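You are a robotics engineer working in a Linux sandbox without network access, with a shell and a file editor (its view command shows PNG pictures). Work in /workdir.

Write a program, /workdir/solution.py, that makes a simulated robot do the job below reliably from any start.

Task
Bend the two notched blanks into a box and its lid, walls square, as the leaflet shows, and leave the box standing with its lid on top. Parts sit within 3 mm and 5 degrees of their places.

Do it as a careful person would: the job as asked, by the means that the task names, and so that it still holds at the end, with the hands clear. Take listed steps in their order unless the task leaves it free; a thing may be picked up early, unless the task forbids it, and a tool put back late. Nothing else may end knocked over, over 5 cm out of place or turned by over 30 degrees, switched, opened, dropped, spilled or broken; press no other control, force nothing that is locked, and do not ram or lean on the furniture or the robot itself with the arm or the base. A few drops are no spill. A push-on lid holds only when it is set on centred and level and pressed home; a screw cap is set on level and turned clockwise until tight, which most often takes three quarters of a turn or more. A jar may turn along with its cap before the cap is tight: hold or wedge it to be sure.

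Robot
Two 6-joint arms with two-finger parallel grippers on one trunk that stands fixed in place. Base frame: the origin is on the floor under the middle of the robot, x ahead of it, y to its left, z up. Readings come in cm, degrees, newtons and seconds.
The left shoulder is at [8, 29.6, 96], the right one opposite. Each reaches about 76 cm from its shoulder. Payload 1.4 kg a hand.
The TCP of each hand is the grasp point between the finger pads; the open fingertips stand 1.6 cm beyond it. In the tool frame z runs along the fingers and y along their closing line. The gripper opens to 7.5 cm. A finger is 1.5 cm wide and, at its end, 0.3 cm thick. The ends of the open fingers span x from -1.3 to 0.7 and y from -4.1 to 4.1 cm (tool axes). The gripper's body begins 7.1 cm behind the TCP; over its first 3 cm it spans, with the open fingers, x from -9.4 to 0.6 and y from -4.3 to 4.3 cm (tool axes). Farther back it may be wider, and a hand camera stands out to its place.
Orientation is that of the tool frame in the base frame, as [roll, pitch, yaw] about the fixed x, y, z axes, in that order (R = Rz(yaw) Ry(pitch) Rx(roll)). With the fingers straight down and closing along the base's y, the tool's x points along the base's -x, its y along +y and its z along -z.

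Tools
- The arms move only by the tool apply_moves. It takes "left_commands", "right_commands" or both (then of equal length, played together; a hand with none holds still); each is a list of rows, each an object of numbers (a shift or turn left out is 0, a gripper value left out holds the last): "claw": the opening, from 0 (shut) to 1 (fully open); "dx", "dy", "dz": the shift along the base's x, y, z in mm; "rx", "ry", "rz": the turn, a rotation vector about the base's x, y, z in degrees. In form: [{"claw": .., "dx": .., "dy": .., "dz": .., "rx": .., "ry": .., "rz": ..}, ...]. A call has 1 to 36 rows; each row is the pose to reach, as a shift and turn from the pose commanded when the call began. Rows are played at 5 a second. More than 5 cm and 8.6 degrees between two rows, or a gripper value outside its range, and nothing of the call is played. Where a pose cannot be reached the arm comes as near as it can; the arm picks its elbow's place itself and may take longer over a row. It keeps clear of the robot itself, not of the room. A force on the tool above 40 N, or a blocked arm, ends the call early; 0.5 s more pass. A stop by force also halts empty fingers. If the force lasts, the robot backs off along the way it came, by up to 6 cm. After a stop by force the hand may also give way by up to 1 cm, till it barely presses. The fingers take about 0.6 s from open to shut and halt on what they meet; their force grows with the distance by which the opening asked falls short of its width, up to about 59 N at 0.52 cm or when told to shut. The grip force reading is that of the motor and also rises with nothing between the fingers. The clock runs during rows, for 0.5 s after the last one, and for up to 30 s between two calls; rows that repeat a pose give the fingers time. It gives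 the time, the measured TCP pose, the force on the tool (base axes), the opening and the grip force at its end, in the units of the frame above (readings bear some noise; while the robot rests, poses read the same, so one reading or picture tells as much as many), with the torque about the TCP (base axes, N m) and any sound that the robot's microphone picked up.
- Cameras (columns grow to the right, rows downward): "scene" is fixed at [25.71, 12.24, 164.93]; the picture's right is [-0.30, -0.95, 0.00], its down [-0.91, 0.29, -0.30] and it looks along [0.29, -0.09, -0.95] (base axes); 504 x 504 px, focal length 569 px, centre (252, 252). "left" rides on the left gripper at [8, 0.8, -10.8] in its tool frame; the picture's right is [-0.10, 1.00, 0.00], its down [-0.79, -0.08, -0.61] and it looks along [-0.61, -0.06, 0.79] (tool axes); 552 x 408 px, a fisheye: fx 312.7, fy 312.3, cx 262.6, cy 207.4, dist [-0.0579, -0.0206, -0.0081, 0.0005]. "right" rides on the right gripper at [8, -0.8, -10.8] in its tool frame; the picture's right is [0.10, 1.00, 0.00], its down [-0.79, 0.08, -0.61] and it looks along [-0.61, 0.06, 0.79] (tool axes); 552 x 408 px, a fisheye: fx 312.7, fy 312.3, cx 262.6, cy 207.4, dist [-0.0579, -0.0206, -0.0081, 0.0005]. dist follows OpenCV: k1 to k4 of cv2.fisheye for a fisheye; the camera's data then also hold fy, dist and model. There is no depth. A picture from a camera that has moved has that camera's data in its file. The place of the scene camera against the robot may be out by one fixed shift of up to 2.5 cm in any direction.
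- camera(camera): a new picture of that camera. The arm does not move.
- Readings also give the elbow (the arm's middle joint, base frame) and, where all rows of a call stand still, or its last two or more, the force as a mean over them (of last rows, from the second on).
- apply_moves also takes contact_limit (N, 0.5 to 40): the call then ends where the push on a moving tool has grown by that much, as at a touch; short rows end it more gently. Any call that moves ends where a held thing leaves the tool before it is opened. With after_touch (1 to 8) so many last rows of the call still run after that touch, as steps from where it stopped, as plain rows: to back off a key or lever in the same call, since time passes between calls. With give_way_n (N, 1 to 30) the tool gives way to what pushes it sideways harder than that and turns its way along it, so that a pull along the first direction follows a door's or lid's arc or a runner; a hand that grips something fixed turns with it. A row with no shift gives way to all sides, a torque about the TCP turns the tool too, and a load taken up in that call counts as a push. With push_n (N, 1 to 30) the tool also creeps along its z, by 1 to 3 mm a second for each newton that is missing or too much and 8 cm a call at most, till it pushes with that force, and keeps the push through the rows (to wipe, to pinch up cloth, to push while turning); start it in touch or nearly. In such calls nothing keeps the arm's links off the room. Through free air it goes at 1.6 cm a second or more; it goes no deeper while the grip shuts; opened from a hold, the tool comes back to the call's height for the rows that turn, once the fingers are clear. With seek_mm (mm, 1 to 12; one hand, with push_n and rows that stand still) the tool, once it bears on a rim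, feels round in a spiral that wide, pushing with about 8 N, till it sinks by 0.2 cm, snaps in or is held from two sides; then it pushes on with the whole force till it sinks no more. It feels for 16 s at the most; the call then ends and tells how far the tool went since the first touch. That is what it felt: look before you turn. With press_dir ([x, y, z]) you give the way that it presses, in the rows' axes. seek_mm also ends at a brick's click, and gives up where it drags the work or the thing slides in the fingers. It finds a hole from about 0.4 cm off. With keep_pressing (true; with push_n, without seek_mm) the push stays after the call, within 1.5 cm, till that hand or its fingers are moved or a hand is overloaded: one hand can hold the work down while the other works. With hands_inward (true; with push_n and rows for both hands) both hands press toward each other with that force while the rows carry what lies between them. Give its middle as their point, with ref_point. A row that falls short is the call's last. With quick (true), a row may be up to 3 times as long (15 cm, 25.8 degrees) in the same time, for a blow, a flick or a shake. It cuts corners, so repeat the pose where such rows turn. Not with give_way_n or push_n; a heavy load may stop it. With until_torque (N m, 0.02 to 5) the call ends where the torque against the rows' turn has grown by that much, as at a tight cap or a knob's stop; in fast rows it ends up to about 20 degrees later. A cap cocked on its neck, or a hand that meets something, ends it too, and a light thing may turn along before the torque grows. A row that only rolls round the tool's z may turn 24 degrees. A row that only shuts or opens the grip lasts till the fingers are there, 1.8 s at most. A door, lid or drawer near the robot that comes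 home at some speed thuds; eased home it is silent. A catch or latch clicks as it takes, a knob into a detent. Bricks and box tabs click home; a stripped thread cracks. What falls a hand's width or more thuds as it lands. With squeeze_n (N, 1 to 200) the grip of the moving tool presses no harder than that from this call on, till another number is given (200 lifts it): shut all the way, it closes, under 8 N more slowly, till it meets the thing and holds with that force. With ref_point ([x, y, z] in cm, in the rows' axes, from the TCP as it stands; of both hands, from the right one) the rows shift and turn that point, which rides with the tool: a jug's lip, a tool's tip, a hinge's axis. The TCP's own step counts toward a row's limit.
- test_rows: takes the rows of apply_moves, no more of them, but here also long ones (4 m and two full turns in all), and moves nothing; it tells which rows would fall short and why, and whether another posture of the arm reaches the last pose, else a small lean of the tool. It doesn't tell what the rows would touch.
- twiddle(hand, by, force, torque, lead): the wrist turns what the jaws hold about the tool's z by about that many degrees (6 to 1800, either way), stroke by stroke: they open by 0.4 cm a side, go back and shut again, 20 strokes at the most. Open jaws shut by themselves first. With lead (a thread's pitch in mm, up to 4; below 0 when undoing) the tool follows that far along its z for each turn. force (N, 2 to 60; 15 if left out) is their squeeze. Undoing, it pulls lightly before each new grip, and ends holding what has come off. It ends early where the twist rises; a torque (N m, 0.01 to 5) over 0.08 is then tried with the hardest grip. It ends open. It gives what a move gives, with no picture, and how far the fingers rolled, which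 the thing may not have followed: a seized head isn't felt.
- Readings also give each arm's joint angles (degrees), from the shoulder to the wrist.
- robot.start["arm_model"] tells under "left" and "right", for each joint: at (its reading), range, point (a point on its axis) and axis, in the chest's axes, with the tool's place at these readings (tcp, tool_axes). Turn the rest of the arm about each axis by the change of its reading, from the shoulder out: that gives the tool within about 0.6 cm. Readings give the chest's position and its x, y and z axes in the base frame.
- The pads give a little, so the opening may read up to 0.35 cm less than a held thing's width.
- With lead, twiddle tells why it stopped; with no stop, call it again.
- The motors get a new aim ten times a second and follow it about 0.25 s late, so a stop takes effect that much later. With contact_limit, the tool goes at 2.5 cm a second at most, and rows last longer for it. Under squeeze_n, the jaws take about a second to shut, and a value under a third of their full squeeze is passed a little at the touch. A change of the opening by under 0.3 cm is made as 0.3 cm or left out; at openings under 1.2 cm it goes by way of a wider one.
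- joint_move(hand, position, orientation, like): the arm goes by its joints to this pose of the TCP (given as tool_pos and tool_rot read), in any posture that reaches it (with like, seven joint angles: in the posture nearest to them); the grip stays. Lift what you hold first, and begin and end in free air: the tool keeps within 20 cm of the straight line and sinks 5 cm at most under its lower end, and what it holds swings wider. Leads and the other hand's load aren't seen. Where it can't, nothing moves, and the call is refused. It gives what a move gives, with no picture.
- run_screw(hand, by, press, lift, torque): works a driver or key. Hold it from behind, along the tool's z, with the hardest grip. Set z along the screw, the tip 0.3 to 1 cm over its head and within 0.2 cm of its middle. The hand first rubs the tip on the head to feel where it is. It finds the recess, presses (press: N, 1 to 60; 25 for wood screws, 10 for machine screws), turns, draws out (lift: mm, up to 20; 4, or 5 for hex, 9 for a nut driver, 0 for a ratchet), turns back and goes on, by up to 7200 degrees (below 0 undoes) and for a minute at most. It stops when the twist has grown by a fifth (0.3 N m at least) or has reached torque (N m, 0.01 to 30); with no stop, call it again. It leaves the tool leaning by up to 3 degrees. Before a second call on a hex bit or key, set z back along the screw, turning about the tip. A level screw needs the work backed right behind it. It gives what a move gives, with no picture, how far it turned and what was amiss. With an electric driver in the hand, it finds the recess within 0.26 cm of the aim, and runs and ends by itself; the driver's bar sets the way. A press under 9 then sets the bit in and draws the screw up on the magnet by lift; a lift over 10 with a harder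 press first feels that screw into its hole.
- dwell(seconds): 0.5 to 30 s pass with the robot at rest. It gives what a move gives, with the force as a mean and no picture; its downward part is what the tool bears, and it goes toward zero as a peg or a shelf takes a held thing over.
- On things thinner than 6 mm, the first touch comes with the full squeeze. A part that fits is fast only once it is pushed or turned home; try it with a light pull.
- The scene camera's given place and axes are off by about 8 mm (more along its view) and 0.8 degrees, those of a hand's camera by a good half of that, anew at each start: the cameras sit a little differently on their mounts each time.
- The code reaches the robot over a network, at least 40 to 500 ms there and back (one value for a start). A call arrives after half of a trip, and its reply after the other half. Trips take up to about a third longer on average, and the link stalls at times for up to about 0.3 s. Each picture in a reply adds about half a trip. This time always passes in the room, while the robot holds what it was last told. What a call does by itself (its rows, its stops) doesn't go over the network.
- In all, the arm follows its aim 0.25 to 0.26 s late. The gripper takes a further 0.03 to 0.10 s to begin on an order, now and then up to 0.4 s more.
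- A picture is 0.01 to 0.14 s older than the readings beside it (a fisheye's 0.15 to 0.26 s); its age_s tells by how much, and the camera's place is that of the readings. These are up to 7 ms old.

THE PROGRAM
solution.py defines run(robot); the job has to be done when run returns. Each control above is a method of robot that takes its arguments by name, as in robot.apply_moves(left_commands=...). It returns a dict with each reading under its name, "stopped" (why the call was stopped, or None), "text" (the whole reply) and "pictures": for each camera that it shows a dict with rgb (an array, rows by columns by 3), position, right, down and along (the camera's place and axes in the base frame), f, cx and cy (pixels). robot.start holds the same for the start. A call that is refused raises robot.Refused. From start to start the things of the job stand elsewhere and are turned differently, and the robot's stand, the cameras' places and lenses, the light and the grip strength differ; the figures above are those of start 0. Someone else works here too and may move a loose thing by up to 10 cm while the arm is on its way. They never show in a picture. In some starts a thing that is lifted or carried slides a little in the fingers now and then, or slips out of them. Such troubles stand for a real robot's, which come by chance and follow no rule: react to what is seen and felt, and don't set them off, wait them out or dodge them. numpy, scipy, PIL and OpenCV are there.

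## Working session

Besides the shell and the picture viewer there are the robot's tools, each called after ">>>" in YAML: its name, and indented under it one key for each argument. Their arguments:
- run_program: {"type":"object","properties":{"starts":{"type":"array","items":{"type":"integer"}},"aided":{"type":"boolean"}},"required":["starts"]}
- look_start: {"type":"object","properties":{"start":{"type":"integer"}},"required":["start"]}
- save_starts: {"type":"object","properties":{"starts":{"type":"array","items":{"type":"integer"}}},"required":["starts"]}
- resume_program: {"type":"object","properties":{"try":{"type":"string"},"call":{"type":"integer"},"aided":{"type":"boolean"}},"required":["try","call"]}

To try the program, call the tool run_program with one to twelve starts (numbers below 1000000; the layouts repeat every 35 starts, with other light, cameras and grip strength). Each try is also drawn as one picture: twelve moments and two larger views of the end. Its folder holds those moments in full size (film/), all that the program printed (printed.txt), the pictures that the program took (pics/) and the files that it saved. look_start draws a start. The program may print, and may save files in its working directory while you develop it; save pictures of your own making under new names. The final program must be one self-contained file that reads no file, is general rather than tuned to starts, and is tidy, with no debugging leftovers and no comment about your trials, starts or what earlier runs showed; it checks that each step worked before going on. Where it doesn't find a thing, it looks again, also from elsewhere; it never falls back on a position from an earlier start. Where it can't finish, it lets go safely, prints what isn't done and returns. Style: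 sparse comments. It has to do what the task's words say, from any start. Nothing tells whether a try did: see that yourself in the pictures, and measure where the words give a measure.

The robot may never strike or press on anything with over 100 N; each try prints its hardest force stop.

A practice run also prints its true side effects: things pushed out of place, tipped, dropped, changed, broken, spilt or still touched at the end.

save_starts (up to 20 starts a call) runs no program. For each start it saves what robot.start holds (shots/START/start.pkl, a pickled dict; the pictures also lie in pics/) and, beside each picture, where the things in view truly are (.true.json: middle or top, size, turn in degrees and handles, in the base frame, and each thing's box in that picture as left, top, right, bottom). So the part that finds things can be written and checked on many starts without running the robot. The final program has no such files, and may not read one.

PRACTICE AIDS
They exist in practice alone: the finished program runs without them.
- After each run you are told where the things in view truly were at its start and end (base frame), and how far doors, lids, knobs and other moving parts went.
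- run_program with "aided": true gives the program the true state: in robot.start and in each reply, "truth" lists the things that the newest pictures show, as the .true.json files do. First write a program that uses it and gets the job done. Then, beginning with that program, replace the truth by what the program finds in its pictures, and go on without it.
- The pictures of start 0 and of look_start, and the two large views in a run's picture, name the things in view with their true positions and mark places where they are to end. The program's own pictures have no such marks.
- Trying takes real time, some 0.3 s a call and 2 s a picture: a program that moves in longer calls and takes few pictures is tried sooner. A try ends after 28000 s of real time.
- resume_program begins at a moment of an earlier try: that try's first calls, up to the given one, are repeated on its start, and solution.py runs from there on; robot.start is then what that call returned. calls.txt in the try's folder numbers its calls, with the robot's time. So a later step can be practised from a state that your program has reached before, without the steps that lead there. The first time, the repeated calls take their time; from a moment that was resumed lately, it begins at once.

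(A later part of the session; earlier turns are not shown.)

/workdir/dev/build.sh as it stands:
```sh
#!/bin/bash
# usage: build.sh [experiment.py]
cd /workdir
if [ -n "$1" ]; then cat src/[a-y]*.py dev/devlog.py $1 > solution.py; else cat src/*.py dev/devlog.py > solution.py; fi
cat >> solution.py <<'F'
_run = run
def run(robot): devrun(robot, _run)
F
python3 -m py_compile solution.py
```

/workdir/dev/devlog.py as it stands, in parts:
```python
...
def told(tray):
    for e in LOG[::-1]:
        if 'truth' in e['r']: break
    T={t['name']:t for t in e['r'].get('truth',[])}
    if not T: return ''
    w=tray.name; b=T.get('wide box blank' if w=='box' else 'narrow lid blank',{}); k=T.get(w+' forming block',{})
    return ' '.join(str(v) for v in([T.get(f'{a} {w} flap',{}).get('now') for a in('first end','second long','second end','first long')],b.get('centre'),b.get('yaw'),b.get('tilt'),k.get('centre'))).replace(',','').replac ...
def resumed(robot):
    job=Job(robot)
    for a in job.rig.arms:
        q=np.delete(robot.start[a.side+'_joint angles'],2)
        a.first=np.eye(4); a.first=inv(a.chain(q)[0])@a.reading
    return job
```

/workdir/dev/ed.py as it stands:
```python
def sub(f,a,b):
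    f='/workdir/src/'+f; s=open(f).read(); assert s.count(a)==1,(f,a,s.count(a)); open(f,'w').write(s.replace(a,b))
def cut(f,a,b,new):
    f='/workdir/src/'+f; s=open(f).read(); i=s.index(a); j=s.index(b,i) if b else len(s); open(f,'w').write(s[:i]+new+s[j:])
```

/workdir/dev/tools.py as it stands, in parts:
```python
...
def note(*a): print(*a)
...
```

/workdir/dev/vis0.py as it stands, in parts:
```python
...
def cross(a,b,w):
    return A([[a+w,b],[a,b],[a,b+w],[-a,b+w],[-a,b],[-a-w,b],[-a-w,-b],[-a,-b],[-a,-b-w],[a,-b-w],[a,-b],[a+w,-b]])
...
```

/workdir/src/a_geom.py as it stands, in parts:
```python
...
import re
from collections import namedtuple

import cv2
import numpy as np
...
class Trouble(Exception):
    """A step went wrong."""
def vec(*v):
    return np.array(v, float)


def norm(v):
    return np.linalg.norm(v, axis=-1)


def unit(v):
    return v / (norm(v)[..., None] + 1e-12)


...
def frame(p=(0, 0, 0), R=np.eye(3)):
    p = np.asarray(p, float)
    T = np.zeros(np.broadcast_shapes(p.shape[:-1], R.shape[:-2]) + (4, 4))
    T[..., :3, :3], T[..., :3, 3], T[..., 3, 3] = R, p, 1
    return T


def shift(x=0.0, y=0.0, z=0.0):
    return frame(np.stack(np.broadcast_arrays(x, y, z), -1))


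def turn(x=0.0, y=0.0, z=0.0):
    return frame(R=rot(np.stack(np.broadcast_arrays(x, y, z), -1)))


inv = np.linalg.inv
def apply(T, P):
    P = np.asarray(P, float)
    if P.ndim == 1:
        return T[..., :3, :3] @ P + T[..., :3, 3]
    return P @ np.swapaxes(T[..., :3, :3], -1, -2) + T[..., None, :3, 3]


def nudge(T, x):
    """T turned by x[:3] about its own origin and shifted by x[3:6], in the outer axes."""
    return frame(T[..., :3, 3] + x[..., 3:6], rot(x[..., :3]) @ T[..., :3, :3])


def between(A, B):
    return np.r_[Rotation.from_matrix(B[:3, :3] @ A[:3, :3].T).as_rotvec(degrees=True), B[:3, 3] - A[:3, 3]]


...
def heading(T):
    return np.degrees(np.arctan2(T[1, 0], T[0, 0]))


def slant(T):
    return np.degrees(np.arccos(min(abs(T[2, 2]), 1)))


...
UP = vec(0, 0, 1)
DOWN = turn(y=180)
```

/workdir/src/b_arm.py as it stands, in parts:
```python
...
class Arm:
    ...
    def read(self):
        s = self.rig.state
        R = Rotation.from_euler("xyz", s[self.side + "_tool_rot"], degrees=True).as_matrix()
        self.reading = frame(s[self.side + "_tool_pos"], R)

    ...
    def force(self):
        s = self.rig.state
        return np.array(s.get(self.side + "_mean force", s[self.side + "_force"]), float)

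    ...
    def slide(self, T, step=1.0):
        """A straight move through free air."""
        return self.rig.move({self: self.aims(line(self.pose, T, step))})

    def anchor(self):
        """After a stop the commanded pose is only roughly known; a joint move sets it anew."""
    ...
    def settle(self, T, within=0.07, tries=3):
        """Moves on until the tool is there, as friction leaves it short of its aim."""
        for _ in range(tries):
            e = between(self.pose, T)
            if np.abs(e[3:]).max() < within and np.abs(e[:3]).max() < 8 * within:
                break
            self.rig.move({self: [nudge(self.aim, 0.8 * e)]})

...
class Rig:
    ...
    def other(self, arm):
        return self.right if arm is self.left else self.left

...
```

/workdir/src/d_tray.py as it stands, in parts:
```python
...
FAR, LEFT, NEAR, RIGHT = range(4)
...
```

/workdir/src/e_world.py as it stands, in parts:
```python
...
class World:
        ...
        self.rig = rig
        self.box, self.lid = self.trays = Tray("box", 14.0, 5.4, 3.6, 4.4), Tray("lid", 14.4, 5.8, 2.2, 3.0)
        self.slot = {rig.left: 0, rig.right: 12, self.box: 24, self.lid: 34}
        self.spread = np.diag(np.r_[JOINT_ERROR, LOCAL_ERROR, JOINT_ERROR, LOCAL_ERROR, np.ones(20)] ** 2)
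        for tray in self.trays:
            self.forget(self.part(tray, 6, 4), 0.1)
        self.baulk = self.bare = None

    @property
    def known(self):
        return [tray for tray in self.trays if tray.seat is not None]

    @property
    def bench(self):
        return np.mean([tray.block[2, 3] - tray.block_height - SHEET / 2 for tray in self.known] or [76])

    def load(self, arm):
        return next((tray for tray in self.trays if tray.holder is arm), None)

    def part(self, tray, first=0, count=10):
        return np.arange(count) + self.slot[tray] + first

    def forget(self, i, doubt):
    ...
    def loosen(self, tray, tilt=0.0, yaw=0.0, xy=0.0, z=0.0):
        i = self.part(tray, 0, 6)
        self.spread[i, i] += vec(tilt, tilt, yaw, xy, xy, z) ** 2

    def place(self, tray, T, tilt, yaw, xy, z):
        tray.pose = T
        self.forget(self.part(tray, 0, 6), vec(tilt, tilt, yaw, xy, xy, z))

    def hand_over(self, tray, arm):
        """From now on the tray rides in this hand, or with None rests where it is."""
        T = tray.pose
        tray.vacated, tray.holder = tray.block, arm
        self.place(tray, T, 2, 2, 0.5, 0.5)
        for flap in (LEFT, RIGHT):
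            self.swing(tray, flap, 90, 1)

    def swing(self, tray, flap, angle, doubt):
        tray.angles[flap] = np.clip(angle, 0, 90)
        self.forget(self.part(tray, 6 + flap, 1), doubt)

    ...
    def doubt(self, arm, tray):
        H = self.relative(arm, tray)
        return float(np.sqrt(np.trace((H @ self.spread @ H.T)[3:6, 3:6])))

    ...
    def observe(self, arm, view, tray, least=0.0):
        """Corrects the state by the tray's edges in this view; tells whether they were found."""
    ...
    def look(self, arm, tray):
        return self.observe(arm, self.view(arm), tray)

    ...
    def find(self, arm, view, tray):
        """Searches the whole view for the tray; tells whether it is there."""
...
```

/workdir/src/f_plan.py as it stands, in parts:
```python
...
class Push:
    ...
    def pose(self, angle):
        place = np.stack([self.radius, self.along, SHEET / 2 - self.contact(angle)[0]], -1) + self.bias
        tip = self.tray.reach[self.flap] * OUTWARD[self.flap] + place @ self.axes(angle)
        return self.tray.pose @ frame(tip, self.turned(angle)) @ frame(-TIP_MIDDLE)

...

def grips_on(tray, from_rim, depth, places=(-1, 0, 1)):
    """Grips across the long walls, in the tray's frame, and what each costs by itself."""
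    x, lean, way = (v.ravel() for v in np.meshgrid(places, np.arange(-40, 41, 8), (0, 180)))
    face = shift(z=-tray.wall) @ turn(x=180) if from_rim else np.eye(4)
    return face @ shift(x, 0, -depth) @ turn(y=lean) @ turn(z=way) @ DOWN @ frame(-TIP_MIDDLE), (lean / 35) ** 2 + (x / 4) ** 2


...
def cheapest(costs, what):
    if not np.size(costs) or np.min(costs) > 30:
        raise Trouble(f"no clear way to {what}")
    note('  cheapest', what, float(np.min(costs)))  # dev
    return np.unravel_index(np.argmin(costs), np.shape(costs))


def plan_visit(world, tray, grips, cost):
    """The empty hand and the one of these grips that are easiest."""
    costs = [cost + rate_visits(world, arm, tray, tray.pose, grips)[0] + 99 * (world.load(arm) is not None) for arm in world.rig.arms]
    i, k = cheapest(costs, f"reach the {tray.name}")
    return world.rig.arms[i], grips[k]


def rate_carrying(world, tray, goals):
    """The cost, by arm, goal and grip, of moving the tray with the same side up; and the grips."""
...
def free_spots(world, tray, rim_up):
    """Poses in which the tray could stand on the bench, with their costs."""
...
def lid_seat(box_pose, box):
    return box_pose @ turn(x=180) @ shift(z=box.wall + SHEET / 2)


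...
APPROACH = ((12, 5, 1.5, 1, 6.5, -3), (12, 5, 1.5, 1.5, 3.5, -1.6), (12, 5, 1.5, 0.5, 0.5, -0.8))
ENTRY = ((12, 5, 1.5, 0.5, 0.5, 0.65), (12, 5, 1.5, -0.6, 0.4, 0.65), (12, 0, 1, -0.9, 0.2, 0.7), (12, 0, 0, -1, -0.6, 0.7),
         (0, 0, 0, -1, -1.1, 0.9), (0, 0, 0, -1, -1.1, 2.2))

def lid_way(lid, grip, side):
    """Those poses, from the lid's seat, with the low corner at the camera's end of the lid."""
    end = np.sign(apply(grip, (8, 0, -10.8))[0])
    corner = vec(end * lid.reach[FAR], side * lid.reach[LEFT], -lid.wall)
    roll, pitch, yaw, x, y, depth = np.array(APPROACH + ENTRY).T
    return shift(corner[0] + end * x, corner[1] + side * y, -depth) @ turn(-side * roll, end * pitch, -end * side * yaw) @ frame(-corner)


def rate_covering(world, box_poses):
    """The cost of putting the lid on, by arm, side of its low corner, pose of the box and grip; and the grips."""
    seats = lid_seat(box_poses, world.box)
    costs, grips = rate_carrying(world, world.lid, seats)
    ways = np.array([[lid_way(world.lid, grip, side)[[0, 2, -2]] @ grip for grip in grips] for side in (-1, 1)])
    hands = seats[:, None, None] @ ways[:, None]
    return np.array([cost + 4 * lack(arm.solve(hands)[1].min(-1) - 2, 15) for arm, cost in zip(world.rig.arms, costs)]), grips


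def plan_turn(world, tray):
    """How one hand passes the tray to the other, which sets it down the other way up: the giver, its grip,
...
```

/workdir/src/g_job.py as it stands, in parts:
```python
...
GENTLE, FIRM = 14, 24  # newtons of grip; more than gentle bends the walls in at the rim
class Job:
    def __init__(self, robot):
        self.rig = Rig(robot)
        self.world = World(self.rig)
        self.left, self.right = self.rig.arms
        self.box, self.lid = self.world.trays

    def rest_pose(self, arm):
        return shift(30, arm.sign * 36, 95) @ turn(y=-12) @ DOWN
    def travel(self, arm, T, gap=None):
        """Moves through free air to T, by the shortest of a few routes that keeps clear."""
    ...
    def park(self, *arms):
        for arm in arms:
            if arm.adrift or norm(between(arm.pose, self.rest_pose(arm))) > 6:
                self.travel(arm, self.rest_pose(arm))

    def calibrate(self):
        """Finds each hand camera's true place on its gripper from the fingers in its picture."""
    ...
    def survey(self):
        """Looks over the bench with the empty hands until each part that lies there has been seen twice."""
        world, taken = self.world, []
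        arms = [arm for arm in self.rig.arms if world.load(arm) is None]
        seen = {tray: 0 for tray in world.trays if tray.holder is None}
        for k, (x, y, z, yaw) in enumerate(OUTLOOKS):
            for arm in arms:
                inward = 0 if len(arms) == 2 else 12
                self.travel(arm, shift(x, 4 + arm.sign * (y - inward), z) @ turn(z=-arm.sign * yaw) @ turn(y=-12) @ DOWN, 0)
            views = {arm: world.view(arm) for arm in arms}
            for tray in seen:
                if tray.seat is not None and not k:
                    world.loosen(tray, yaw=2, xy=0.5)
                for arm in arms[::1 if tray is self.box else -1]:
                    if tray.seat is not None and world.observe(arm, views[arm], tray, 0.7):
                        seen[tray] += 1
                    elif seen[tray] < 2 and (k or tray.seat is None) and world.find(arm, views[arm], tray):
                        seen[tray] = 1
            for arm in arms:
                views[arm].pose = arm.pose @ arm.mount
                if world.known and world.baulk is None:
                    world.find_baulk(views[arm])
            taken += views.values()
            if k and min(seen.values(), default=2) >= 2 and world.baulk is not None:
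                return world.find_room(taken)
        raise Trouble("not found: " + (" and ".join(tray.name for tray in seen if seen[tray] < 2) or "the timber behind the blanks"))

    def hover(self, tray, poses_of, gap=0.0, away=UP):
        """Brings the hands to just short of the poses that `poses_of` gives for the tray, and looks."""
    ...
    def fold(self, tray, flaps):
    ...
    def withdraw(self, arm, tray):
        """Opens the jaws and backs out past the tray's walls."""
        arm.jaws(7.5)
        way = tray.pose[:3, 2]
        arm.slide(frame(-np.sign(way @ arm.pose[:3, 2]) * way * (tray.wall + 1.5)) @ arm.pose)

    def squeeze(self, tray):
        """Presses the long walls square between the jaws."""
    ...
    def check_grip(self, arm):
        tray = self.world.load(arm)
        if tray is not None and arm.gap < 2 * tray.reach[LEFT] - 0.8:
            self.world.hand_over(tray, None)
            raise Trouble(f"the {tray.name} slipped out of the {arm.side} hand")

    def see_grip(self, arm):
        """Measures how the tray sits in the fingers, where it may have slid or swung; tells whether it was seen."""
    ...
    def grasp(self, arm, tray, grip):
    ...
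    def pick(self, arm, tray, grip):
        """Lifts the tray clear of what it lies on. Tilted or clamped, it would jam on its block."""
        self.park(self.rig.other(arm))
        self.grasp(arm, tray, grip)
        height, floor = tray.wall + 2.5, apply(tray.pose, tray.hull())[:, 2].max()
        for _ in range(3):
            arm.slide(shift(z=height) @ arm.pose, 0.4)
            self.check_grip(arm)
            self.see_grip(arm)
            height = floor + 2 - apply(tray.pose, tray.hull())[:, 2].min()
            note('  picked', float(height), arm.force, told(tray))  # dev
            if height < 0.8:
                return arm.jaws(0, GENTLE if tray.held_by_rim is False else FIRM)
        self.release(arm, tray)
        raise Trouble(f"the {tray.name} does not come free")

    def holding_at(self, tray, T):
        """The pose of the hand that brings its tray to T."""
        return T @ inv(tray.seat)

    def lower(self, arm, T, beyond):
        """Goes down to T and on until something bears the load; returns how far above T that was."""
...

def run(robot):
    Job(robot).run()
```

```bash
cd /workdir; python3 - <<'E'
exec(open('/workdir/dev/ed.py').read())
sub('g_job.py','GENTLE if tray.held_by_rim is False else FIRM','GENTLE if tray.held_by_rim else FIRM')
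cut('g_job.py','    def holding_at',None,'''    def lower(self, arm, depth):
        """Goes down until something bears the hand; tells whether it did within that depth."""
        for _ in range(int(depth / 0.25) + 1):
            if not self.rig.move({arm: [shift(z=-0.25) @ arm.aim]}) or arm.force[2] > 5:
                self.check_grip(arm)
                return True
        return False

    def release(self, arm, tray):
        self.world.hand_over(tray, None)
        self.withdraw(arm, tray)

    def set_down(self, tray, spot):
        arm, world = tray.holder, self.world
        self.travel(arm, shift(z=2.5) @ spot @ inv(tray.seat))
        self.see_grip(arm)
        arm.slide(shift(z=1) @ spot @ inv(tray.seat))
        arm.settle(shift(z=1) @ spot @ inv(tray.seat), 0.15)
        self.check_grip(arm)
        landed = self.lower(arm, 3.5)
        note('  lowered', landed, arm.force, between(spot, tray.pose))  # dev
        world.hand_over(tray, None)
        world.place(tray, frame([*tray.pose[:2, 3], spot[2, 3]], spot[:3, :3]), 0.3, 3, 0.6, 0.4)
        self.withdraw(arm, tray)
        if not world.look(arm, tray):
            raise Trouble(f"the {tray.name} is not where it was set down")
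        note('  set down', tray.pose[:3, 3], heading(tray.pose), told(tray))  # dev

    def move_aside(self, tray, rim_up):
        """Stands the tray on a free part of the bench, the same side toward the hand."""
        spots, cost = free_spots(self.world, tray, rim_up)
        costs, grips = rate_carrying(self.world, tray, spots)
        i, j, k = cheapest(np.array(costs) + cost[:, None], f"set the {tray.name} down")
        if tray.holder is None:
            self.pick(self.rig.arms[i], tray, grips[k])
        self.park(self.rig.other(tray.holder))
        self.set_down(tray, spots[j])

    def turn_over(self, tray):
        """One hand passes the tray to the other, which sets it down the other way up."""
        giver, give, meet, take, spot = plan_turn(self.world, tray)
        taker = self.rig.other(giver)
        note('turn', giver.side, meet[:3, 3], spot[:3, 3], heading(spot))  # dev
        if tray.holder is None:
            self.pick(giver, tray, give)
        self.park(taker)
        self.travel(giver, meet @ give)
        self.see_grip(giver)
        self.grasp(taker, tray, take)
        self.withdraw(giver, tray)
        self.park(giver)
        self.check_grip(taker)
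        self.see_grip(taker)
        self.set_down(tray, spot)

    def feel_side(self, tray):
        """Finds out which side of a fallen tray is up, by whether the shut fingers sink into it."""
        arm, grip = plan_visit(self.world, tray, *grips_on(tray, tray.rim_up, -0.6, (0,), 16))
        self.park(self.rig.other(arm))
        self.hover(tray, lambda: {arm: tray.pose @ grip})
        arm.slide(tray.pose @ grip)
        if self.lower(arm, 1.9) == tray.rim_up:
            tray.pose = tray.pose @ shift(z=-tray.wall) @ turn(x=180)
        tray.side_known = True
        arm.slide(shift(z=4) @ arm.pose)
        note('  felt', tray.name, tray.rim_up, told(tray))  # dev

    def tip_over(self, tray):
        """Pushes a tray that lies on a long wall over, toward one side and the next time toward the other."""
        self.pushes += 1
        way = unit(np.cross(UP, tray.pose[:3, 0]))
        way *= np.sign(way @ vec(0.5, 1, 0)) * (-1) ** self.pushes
        top = apply(tray.pose, -UP * tray.wall / 2) + UP * (tray.reach[LEFT] - 0.9)
        start = frame(top - way * (tray.wall / 2 + 1.8), np.stack([np.cross(way, UP), way, UP], 1))
        grips, cost = grips_on(tray, False, 0, (0,))
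        arm, grip = plan_visit(self.world, tray, inv(tray.pose) @ start @ grips, cost)
        self.park(self.rig.other(arm))
        self.hover(tray, lambda: {arm: shift(z=1.5) @ tray.pose @ grip})
        for move in (0 * UP, way * 6.5, way * 6.5 + UP * 5):
            arm.slide(frame(move) @ tray.pose @ grip, 0.5)
        tray.pose = frame(way * 5) @ tray.pose
        self.survey()

    def right(self, tray, rim_up):
        """Gets a tray to lie, or to hang in a hand, with the wanted side up."""
        if tray.holder is None and tray.on_side:
            self.tip_over(tray)
            if tray.on_side:
                raise Trouble(f"the {tray.name} lies on its side")
        if not tray.side_known:
            self.feel_side(tray)
        if (tray.rim_up if tray.holder is None else tray.held_by_rim) != rim_up:
            self.turn_over(tray)

    def cover(self):
        """Hooks one corner of the tilted lid over the box, and draws the box along while levelling the lid."""
        world, box, lid = self.world, self.box, self.lid
        ways = turn(z=vec(0, 180))
        costs, grips = rate_covering(world, box.pose @ ways)
        i, side, way, k = cheapest(costs, "carry the lid to the box")
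        arm, steps = self.rig.arms[i], lid_way(lid, grips[k], 2 * side - 1)
        if lid.holder is None:
            self.pick(arm, lid, grips[k])
        self.park(self.rig.other(arm))

        def hand(step):
            return lid_seat(box.pose @ ways[way], box) @ step @ inv(lid.seat)

        seen = []
        for step in steps[:len(APPROACH)]:
            self.travel(arm, hand(step))
            self.see_grip(arm)
            world.loosen(box, yaw=0.5, xy=0.1)
            seen.append(world.look(arm, box))
            note('  over', seen, world.doubt(arm, box), told(lid)[20:42], told(box)[20:42])  # dev
            if not any(seen) and len(seen) == 2:
                raise Trouble("lost sight of the box")
        for step in steps[len(APPROACH):]:
            arm.slide(hand(step), 0.4)
            arm.settle(hand(step), 0.1, 2)
            self.check_grip(arm)
            note('  entry', between(hand(step), arm.pose), arm.force.round(), told(lid)[20:42], told(box)[20:42])  # dev
        home = hand(np.eye(4))[2, 3]
        for x, y, yaw in ((0, 0, 0), (0.3, 0.3, 2), (-0.3, 0.3, -2), (-0.3, -0.3, 2), (0.3, -0.3, -2)):
            self.rig.move({arm: [nudge(arm.aim, vec(0, 0, yaw, x, y, 0.3))]})
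            self.lower(arm, 3)
            note('  home', float(arm.pose[2, 3] - home), told(lid), told(box))  # dev
            if arm.pose[2, 3] < home + 0.75:
                break
        else:
            arm.slide(shift(z=4) @ arm.pose, 0.4)
            raise Trouble("the lid does not go on")
        self.release(arm, lid)
        world.place(box, frame([*lid.pose[:2, 3], box.pose[2, 3]], box.pose[:3, :3]), 0.3, 3, 0.4, 0.3)

    def check_lid(self):
        """Makes sure from two sides that the lid sits level and right down on the box."""
        world, box, lid = self.world, self.box, self.lid
        world.place(lid, lid_seat(box.pose, box), 4, 3, 0.4, 0.7)
        self.survey()
        off = between(lid_seat(box.pose, box), lid.pose)[3:]
        note('  closed', off, slant(lid.pose), lid.pose[2, 3] - world.bench, told(lid))  # dev
        if slant(lid.pose) > 4 or norm(off) > 0.9:
            raise Trouble("the lid is not down on the box")

    # ---- the whole

    def work(self):
        box, lid = self.box, self.lid
        for tray in (box, lid):
            note(tray.name, tray.pose[:3, 3], heading(tray.pose), tray.angles.round())  # dev
            if tray.vacated is None and not tray.folded:
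                if tray.angles[[LEFT, RIGHT]].min() < 54:
                    self.fold(tray, (LEFT, RIGHT))
                if tray.angles[[LEFT, RIGHT]].min() < 85:
                    self.squeeze(tray)
                if tray.angles[[NEAR, FAR]].min() < 85:
                    self.fold(tray, (NEAR, FAR))
                self.survey()
                if not tray.folded:
                    raise Trouble(f"the walls of the {tray.name} are not square")
        if lid.holder is not None and not (box.side_known and box.rim_up and slant(box.pose) < 5):
            self.move_aside(lid, lid.held_by_rim)
        self.right(box, True)
        if box.holder is not None or slant(box.pose) > 5 or box.pose[2, 3] > self.world.bench + 1.5:
            self.move_aside(box, True)
        self.right(lid, False)
        if rate_covering(self.world, box.pose @ turn(z=vec(0, 180)))[0].min() > 20:
            self.move_aside(*((lid, False) if lid.holder else (box, True)))
        self.cover()
        self.check_lid()
        self.park(*self.rig.arms)

    def retreat(self):
        for arm in self.rig.arms:
            with suppress(Trouble):
                self.check_grip(arm)
            if arm.pose[2, 3] < self.world.bench + 12:
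                arm.slide(shift(z=3) @ arm.pose)
        for arm in sorted(self.rig.arms, key=lambda arm: self.world.load(arm) is not None):
            self.park(arm)

    def give_up(self):
        for tray in self.world.trays:
            with suppress(Trouble, self.rig.robot.Refused):
                if tray.holder is not None:
                    self.move_aside(tray, tray.held_by_rim)
            if tray.holder is not None:
                self.lower(tray.holder, 30)
                self.release(tray.holder, tray)
        with suppress(Trouble, self.rig.robot.Refused):
            self.retreat()

    def run(self):
        for attempt in range(10):
            try:
                if attempt:
                    self.retreat()
                if any(arm.mount is None for arm in self.rig.arms):
                    self.calibrate()
                self.survey()
                return self.work()
            except (Trouble, self.rig.robot.Refused) as trouble:
                print(f"Looking again: {trouble}.")
                note('TROUBLE', trouble, told(self.box), '|', told(self.lid))  # dev
        self.give_up()
        unbent = [f"the walls of the {tray.name} are not all bent square" for tray in self.world.trays if not tray.folded]
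        print("Not done:", "; ".join(unbent + ["the lid is not seen to be on the standing box"]))


def run(robot):
    Job(robot).run()
''')
sub('g_job.py','''        self.box, self.lid = self.world.trays
''','''        self.box, self.lid = self.world.trays
        self.pushes = 0
''')
sub('a_geom.py','from collections import namedtuple\n','from collections import namedtuple\nfrom contextlib import suppress\n')
sub('f_plan.py','places=(-1, 0, 1)):','places=(-1, 0, 1), most_lean=40):')
sub('f_plan.py','np.arange(-40, 41, 8)','np.arange(-most_lean, most_lean + 1, 8)')
sub('f_plan.py','''(0, 0, 0, -1, -1.1, 0.9), (0, 0, 0, -1, -1.1, 2.2))''','''(0, 0, 0, -1, -1.1, 0.9))''')
sub('f_plan.py','[[0, 2, -2]]','[[0, 2, -1]]')
open('/workdir/dev/e9.py','w').write('''def run(robot):
    job=resumed(robot)
    job.rig.move({a:[shift(z=8)@a.aim] for a in job.rig.arms})
    job.rig.move({a:[shift(0,a.sign*10,0)@a.aim] for a in job.rig.arms})
    for a in job.rig.arms: a.anchor()
    for t in job.world.trays:
        for f in range(4): job.world.swing(t,f,90,1)
    job.run()
''')
E
grep -n "self.right\b" src/g_job.py | head; 
```

```text
13:        self.left, self.right = self.rig.arms
141:        for arm, t in touches.items(): note('   ', arm.side[0], 'at', float(t.angle), 'r', float(t.lever), 'hold', float(t.hold), t.stray[:2].round(1), 'F', (pushes[arm].axes(t.angle) @ (arm.force @ tray.pose[:3, :3])).round(), '|', told(tray) if arm is self.right else tray.angles.round())  # dev
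452:        self.right(box, True)
455:        self.right(lid, False)
```

```bash
cd /workdir; python3 - <<'E'
exec(open('/workdir/dev/ed.py').read())
sub('g_job.py','    def right(self, tray, rim_up):','    def orient(self, tray, rim_up):')
cut('g_job.py','        self.release(arm, lid)\n        world.place(box','    def retreat','''        self.release(arm, lid)
        world.place(box, frame([*lid.pose[:2, 3], box.pose[2, 3]], box.pose[:3, :3]), 0.3, 3, 0.4, 0.3)
        world.place(lid, lid_seat(box.pose, box), 4, 3, 0.4, 0.7)

    # ---- the whole

    @property
    def box_stands(self):
        box = self.box
        return box.holder is None and box.side_known and box.rim_up and slant(box.pose) < 5 and box.pose[2, 3] < self.world.bench + 1.5

    @property
    def lid_is_on(self):
        rise = self.lid.pose[2, 3] - self.box.pose[2, 3] - self.box.wall
        note('  lid on?', float(rise), slant(self.lid.pose), told(self.lid))  # dev
        return self.box_stands and self.world.covered and slant(self.lid.pose) < 4 and abs(rise) < 0.9

    def form(self, tray):
        if tray.angles[[LEFT, RIGHT]].min() < 54:
            self.fold(tray, (LEFT, RIGHT))
        if tray.angles[[LEFT, RIGHT]].min() < 85:
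            self.squeeze(tray)
        if tray.angles[[NEAR, FAR]].min() < 85:
            self.fold(tray, (NEAR, FAR))
        self.survey()
        if not tray.folded:
            raise Trouble(f"the walls of the {tray.name} are not square")

    def assemble(self):
        box, lid = self.box, self.lid
        if not self.box_stands:
            if lid.holder is not None:
                self.move_aside(lid, lid.held_by_rim)
            self.orient(box, True)
        if not self.box_stands:
            self.move_aside(box, True)
        self.orient(lid, False)
        if lid.holder is not None and rate_covering(self.world, box.pose @ BOTH_WAYS)[0].min() > 20:
            self.move_aside(lid, False)
        if rate_covering(self.world, box.pose @ BOTH_WAYS)[0].min() > 20:
            self.move_aside(box, True)
        self.cover()
        self.survey()
        if not self.lid_is_on:
            raise Trouble("the lid is not down on the box")

    def work(self):
        if any(arm.mount is None for arm in self.rig.arms):
            self.calibrate()
        self.survey()
        for tray in self.world.trays:
            note(tray.name, tray.pose[:3, 3], heading(tray.pose), tray.angles.round())  # dev
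            if tray.vacated is None and not tray.folded:
                self.form(tray)
        if not self.lid_is_on:
            self.assemble()
        self.park(*self.rig.arms)

''')
cut('g_job.py','    def give_up(self):','        unbent =','''    def give_up(self):
        for tray in self.world.trays:
            with suppress(*self.troubles):
                if tray.holder is not None:
                    self.move_aside(tray, tray.held_by_rim)
            with suppress(*self.troubles):
                if tray.holder is not None:
                    self.lower(tray.holder, 30)
                    self.release(tray.holder, tray)
        with suppress(*self.troubles):
            self.retreat()

    def run(self):
        for attempt in range(10):
            try:
                if attempt:
                    self.retreat()
                self.work()
                return print("Done: the box stands with its lid on.")
            except self.troubles as trouble:
                print(f"Looking again: {trouble}.")
                note('TROUBLE', trouble, told(self.box), '|', told(self.lid))  # dev
        self.give_up()
''')
sub('g_job.py','        self.pushes = 0\n','        self.troubles, self.pushes = (Trouble, robot.Refused), 0\n')
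sub('g_job.py','''        ways = turn(z=vec(0, 180))
        costs, grips = rate_covering(world, box.pose @ ways)''','''        costs, grips = rate_covering(world, box.pose @ BOTH_WAYS)''')
sub('g_job.py','box.pose @ ways[way]','box.pose @ BOTH_WAYS[way]')
sub('a_geom.py','DOWN = turn(y=180)\n','DOWN = turn(y=180)\nBOTH_WAYS = turn(z=vec(0, 180))\n')
sub('e_world.py','''    def load(self, arm):''','''    @property
    def covered(self):
        """Whether the lid lies over the box."""
        both = len(self.known) == 2 and self.lid.holder is None and self.box.holder is None
        return both and norm((self.lid.pose - self.box.pose)[:2, 3]) < 2

    def load(self, arm):''')
cut('g_job.py','            for tray in seen:\n','            for arm in arms:\n                views','''            for tray in seen:
                if tray.seat is not None and not k:
                    world.loosen(tray, yaw=2, xy=0.5)
                if k == 2 and not seen[tray] and tray.vacated is None and tray.angles.max() > 10:
                    for flap, angle in enumerate(tray.angles):
                        world.swing(tray, flap, angle, 20)
                for arm in arms[::1 if tray is self.box else -1]:
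                    if tray is self.box and world.covered:
                        seen[tray] = 2 * (seen[self.lid] > 0)
                    elif tray.seat is not None and world.observe(arm, views[arm], tray, 0.7):
                        seen[tray] += 1
                    elif seen[tray] < 2 and (k or tray.seat is None) and world.find(arm, views[arm], tray):
                        seen[tray] = 1
''')
E
dev/build.sh
```

```text
(no output)
```

>>> run_program:
  starts: [18,1,8]
  aided: true

```text
start 18: the program ran to its end; ended at 651 s after 471 calls; force stops 0; side effects: none; picture: runs/027_start18/film.png
truly, at the start (base frame, cm): wide box blank middle [41.4, 14.6, 80.4], turned -21.0 degrees; narrow lid blank middle [47.5, -0.8, 79.0], turned -19.0 degrees; small tapping hammer middle [43.6, -27.7, 76.9], turned -170.0 degrees; second end box flap middle [33.2, 17.8, 80.4], turned to 0.0 degrees (shut 0.0, open 90.0); lid middle [61.7, -40.7, 91.2], turned 92.0 degrees; second long box flap middle [43.0, 18.8, 80.4], turned to 0.0 degrees (shut 0.0, open 90.0); square steel offcut middle [42.9, -54.0, 76.3], turned 160.0 degrees; first long box flap middle [39.7, 10.4, 80.4], turned to 0.0 degrees (shut 0.0, open 90.0); first long lid flap middle [46.2, -4.6, 79.0], turned to 0.0 degrees (shut 0.0, open 90.0); square steel offcut middle [36.6, -54.7, 76.2], turned 174.0 degrees; box forming block middle [41.4, 14.6, 78.2], turned -21.0 degrees; square steel offcut middle [39.7, -56.1, 76.2], turned 148.0 degrees; square steel offcut middle [44.7, -55.8, 76.2], turned 137.0 degrees; square steel offcut middle [36.3, -57.2, 76.1], turned 104.0 degrees; square steel offcut middle [41.5, -58.5, 76.0], turned 111.0 degrees; first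 end box flap middle [49.6, 11.4, 80.4], turned to 0.0 degrees (shut 0.0, open 90.0)
truly, at the end (base frame, cm): narrow lid blank middle [40.8, -13.7, 79.7], turned -45.0 degrees; first long lid flap middle [38.7, -15.8, 78.6], turned to 89.9 degrees (shut 0.0, open 90.0); square steel offcut middle [36.6, -54.7, 76.2], turned 174.0 degrees; second long box flap middle [38.8, -15.5, 77.8], turned to 91.2 degrees (shut 0.0, open 90.0); square steel offcut middle [42.9, -54.0, 76.3], turned 160.0 degrees; small tapping hammer middle [43.6, -27.7, 76.9], turned -170.0 degrees; square steel offcut middle [39.7, -56.1, 76.2], turned 148.0 degrees; square steel offcut middle [36.3, -57.2, 76.1], turned 104.0 degrees; box forming block middle [41.4, 14.6, 78.2], turned -21.0 degrees; square steel offcut middle [44.7, -55.8, 76.2], turned 137.0 degrees; lid middle [61.7, -40.7, 91.2], turned 92.0 degrees; square steel offcut middle [41.5, -58.5, 76.0], turned 111.0 degrees; second long lid flap middle [42.8, -11.6, 78.6], turned to 89.3 degrees (shut 0.0, open 90.0); square steel offcut middle [36.5, -60.4, 76.3], turned 118.0 degrees; first long box flap middle [42.6, -11.8, 77.8], turned to 91.9 degrees (shut 0.0, open 90.0); second end lid flap middle [35.6, -8.6, 78.6], turned to 89.1 degrees (shut 0.0, open 90.0)
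truly, parts that move: second end box flap turns from 0 (shut) to 90 (open) degrees: 0 at the start, 0 to 90.7 on the way, 90.5 at the end; second long box flap turns from 0 (shut) to 90 (open) degrees: 0 at the start, 0 to 91.2 on the way, 91.2 at the end; first long box flap turns from 0 (shut) to 90 (open) degrees: 0 at the start, 0 to 91.9 on the way, 91.9 at the end; first long lid flap turns from 0 (shut) to 90 (open) degrees: 0 at the start, 0 to 89.9 on the way, 89.9 at the end; first end box flap turns from 0 (shut) to 90 (open) degrees: 0 at the start, 0 to 91 on the way, 90.8 at the end; second end lid flap turns from 0 (shut) to 90 (open) degrees: 0 at the start, 0 to 89.1 on the way, 89.1 at the end; second long lid flap turns from 0 (shut) to 90 (open) degrees: 0 at the start, 0 to 89.3 on the way, 89.3 at the end; first end lid flap turns from 0 (shut) to 90 (open) degrees: 0 at the start, 0 to 88.8 on the way, 88.8 at the end
Looking again: the walls of the box did not bend.
Done: the box stands with its lid on.

start 1: the program ran to its end; ended at 441 s after 225 calls; force stops 0; side effects: none; picture: runs/027_start1/film.png
truly, at the start (base frame, cm): 
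truly, at the end (base frame, cm): 
Looking again: the fingers met the box.
Looking again: the fingers met the box.
Looking again: the fingers met the box.
Looking again: the fingers met the box.
Looking again: the fingers met the box.
Looking again: the fingers met the box.
Looking again: the fingers met the box.
Looking again: the fingers met the box.
Looking again: the fingers met the box.
Looking again: the fingers met the box.
Not done: the walls of the box are not all bent square; the walls of the lid are not all bent square; the lid is not seen to be on the standing box

start 8: the program ran to its end; ended at 1279 s after 989 calls; force stops 0; side effects: none; picture: runs/027_start8/film.png
truly, at the start (base frame, cm): 
truly, at the end (base frame, cm): wide box blank middle [53.5, -14.8, 76.0], turned 168.0 degrees; narrow lid blank middle [51.5, -14.4, 80.6], turned -13.0 degrees; square steel offcut middle [46.6, -54.7, 76.2], turned 174.0 degrees; square steel offcut middle [46.3, -57.2, 76.1], turned 104.0 degrees; second end lid flap middle [44.8, -12.8, 78.3], turned to 90.5 degrees (shut 0.0, open 90.0); first long lid flap middle [51.1, -17.2, 79.5], turned to 91.3 degrees (shut 0.0, open 90.0); box forming block middle [47.7, 11.9, 78.2], turned -12.0 degrees; square steel offcut middle [49.8, -56.1, 76.2], turned 148.0 degrees; square steel offcut middle [52.9, -54.0, 76.3], turned 160.0 degrees; square steel offcut middle [46.5, -60.4, 76.3], turned 118.0 degrees; first long box flap middle [52.9, -17.4, 77.8], turned to 91.0 degrees (shut 0.0, open 90.0); square steel offcut middle [51.5, -58.5, 76.0], turned 111.0 degrees; square steel offcut middle [54.7, -55.8, 76.2], turned 137.0 degrees; square steel offcut middle [45.5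, -64.6, 76.1], turned 143.0 degrees; second long lid flap middle [52.3, -11.6, 79.5], turned to 92.2 degrees (shut 0.0, open 90.0); small tapping hammer middle [53.6, -27.6, 76.9], turned -170.0 degrees
truly, parts that move: second long lid flap turns from 0 (shut) to 90 (open) degrees: 0 at the start, 0 to 92.2 on the way, 92.2 at the end; first long lid flap turns from 0 (shut) to 90 (open) degrees: 0 at the start, 0 to 91.3 on the way, 91.3 at the end; second end lid flap turns from 0 (shut) to 90 (open) degrees: 0 at the start, 0 to 90.7 on the way, 90.5 at the end; first end lid flap turns from 0 (shut) to 90 (open) degrees: 0 at the start, 0 to 91.9 on the way, 91.5 at the end; first long box flap turns from 0 (shut) to 90 (open) degrees: 90.5 at the start, 90.5 to 91.1 on the way, 91 at the end; first end box flap turns from 0 (shut) to 90 (open) degrees: 83.5 at the start, 83.4 to 83.6 on the way, 83.4 at the end; second long box flap turns from 0 (shut) to 90 (open) degrees: 89.4 at the start, 89.4 to 91.1 on the way, 91 at the end; second end box flap turns from 0 (shut) to 90 (open) degrees: 91.9 at the start, 91.8 to 91.9 on the way, 91.8 at the end
Looking again: the walls of the box did not bend.
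Looking again: lost sight of the box.
Looking again: the lid is not down on the box.
Looking again: the lid does not go on.
Looking again: the lid is not down on the box.
Looking again: no clear way to set the box down.
Looking again: no clear way to set the box down.
Looking again: no clear way to set the box down.
Looking again: no clear way to set the box down.
Looking again: no clear way to set the box down.
Not done: the lid is not seen to be on the standing box
```

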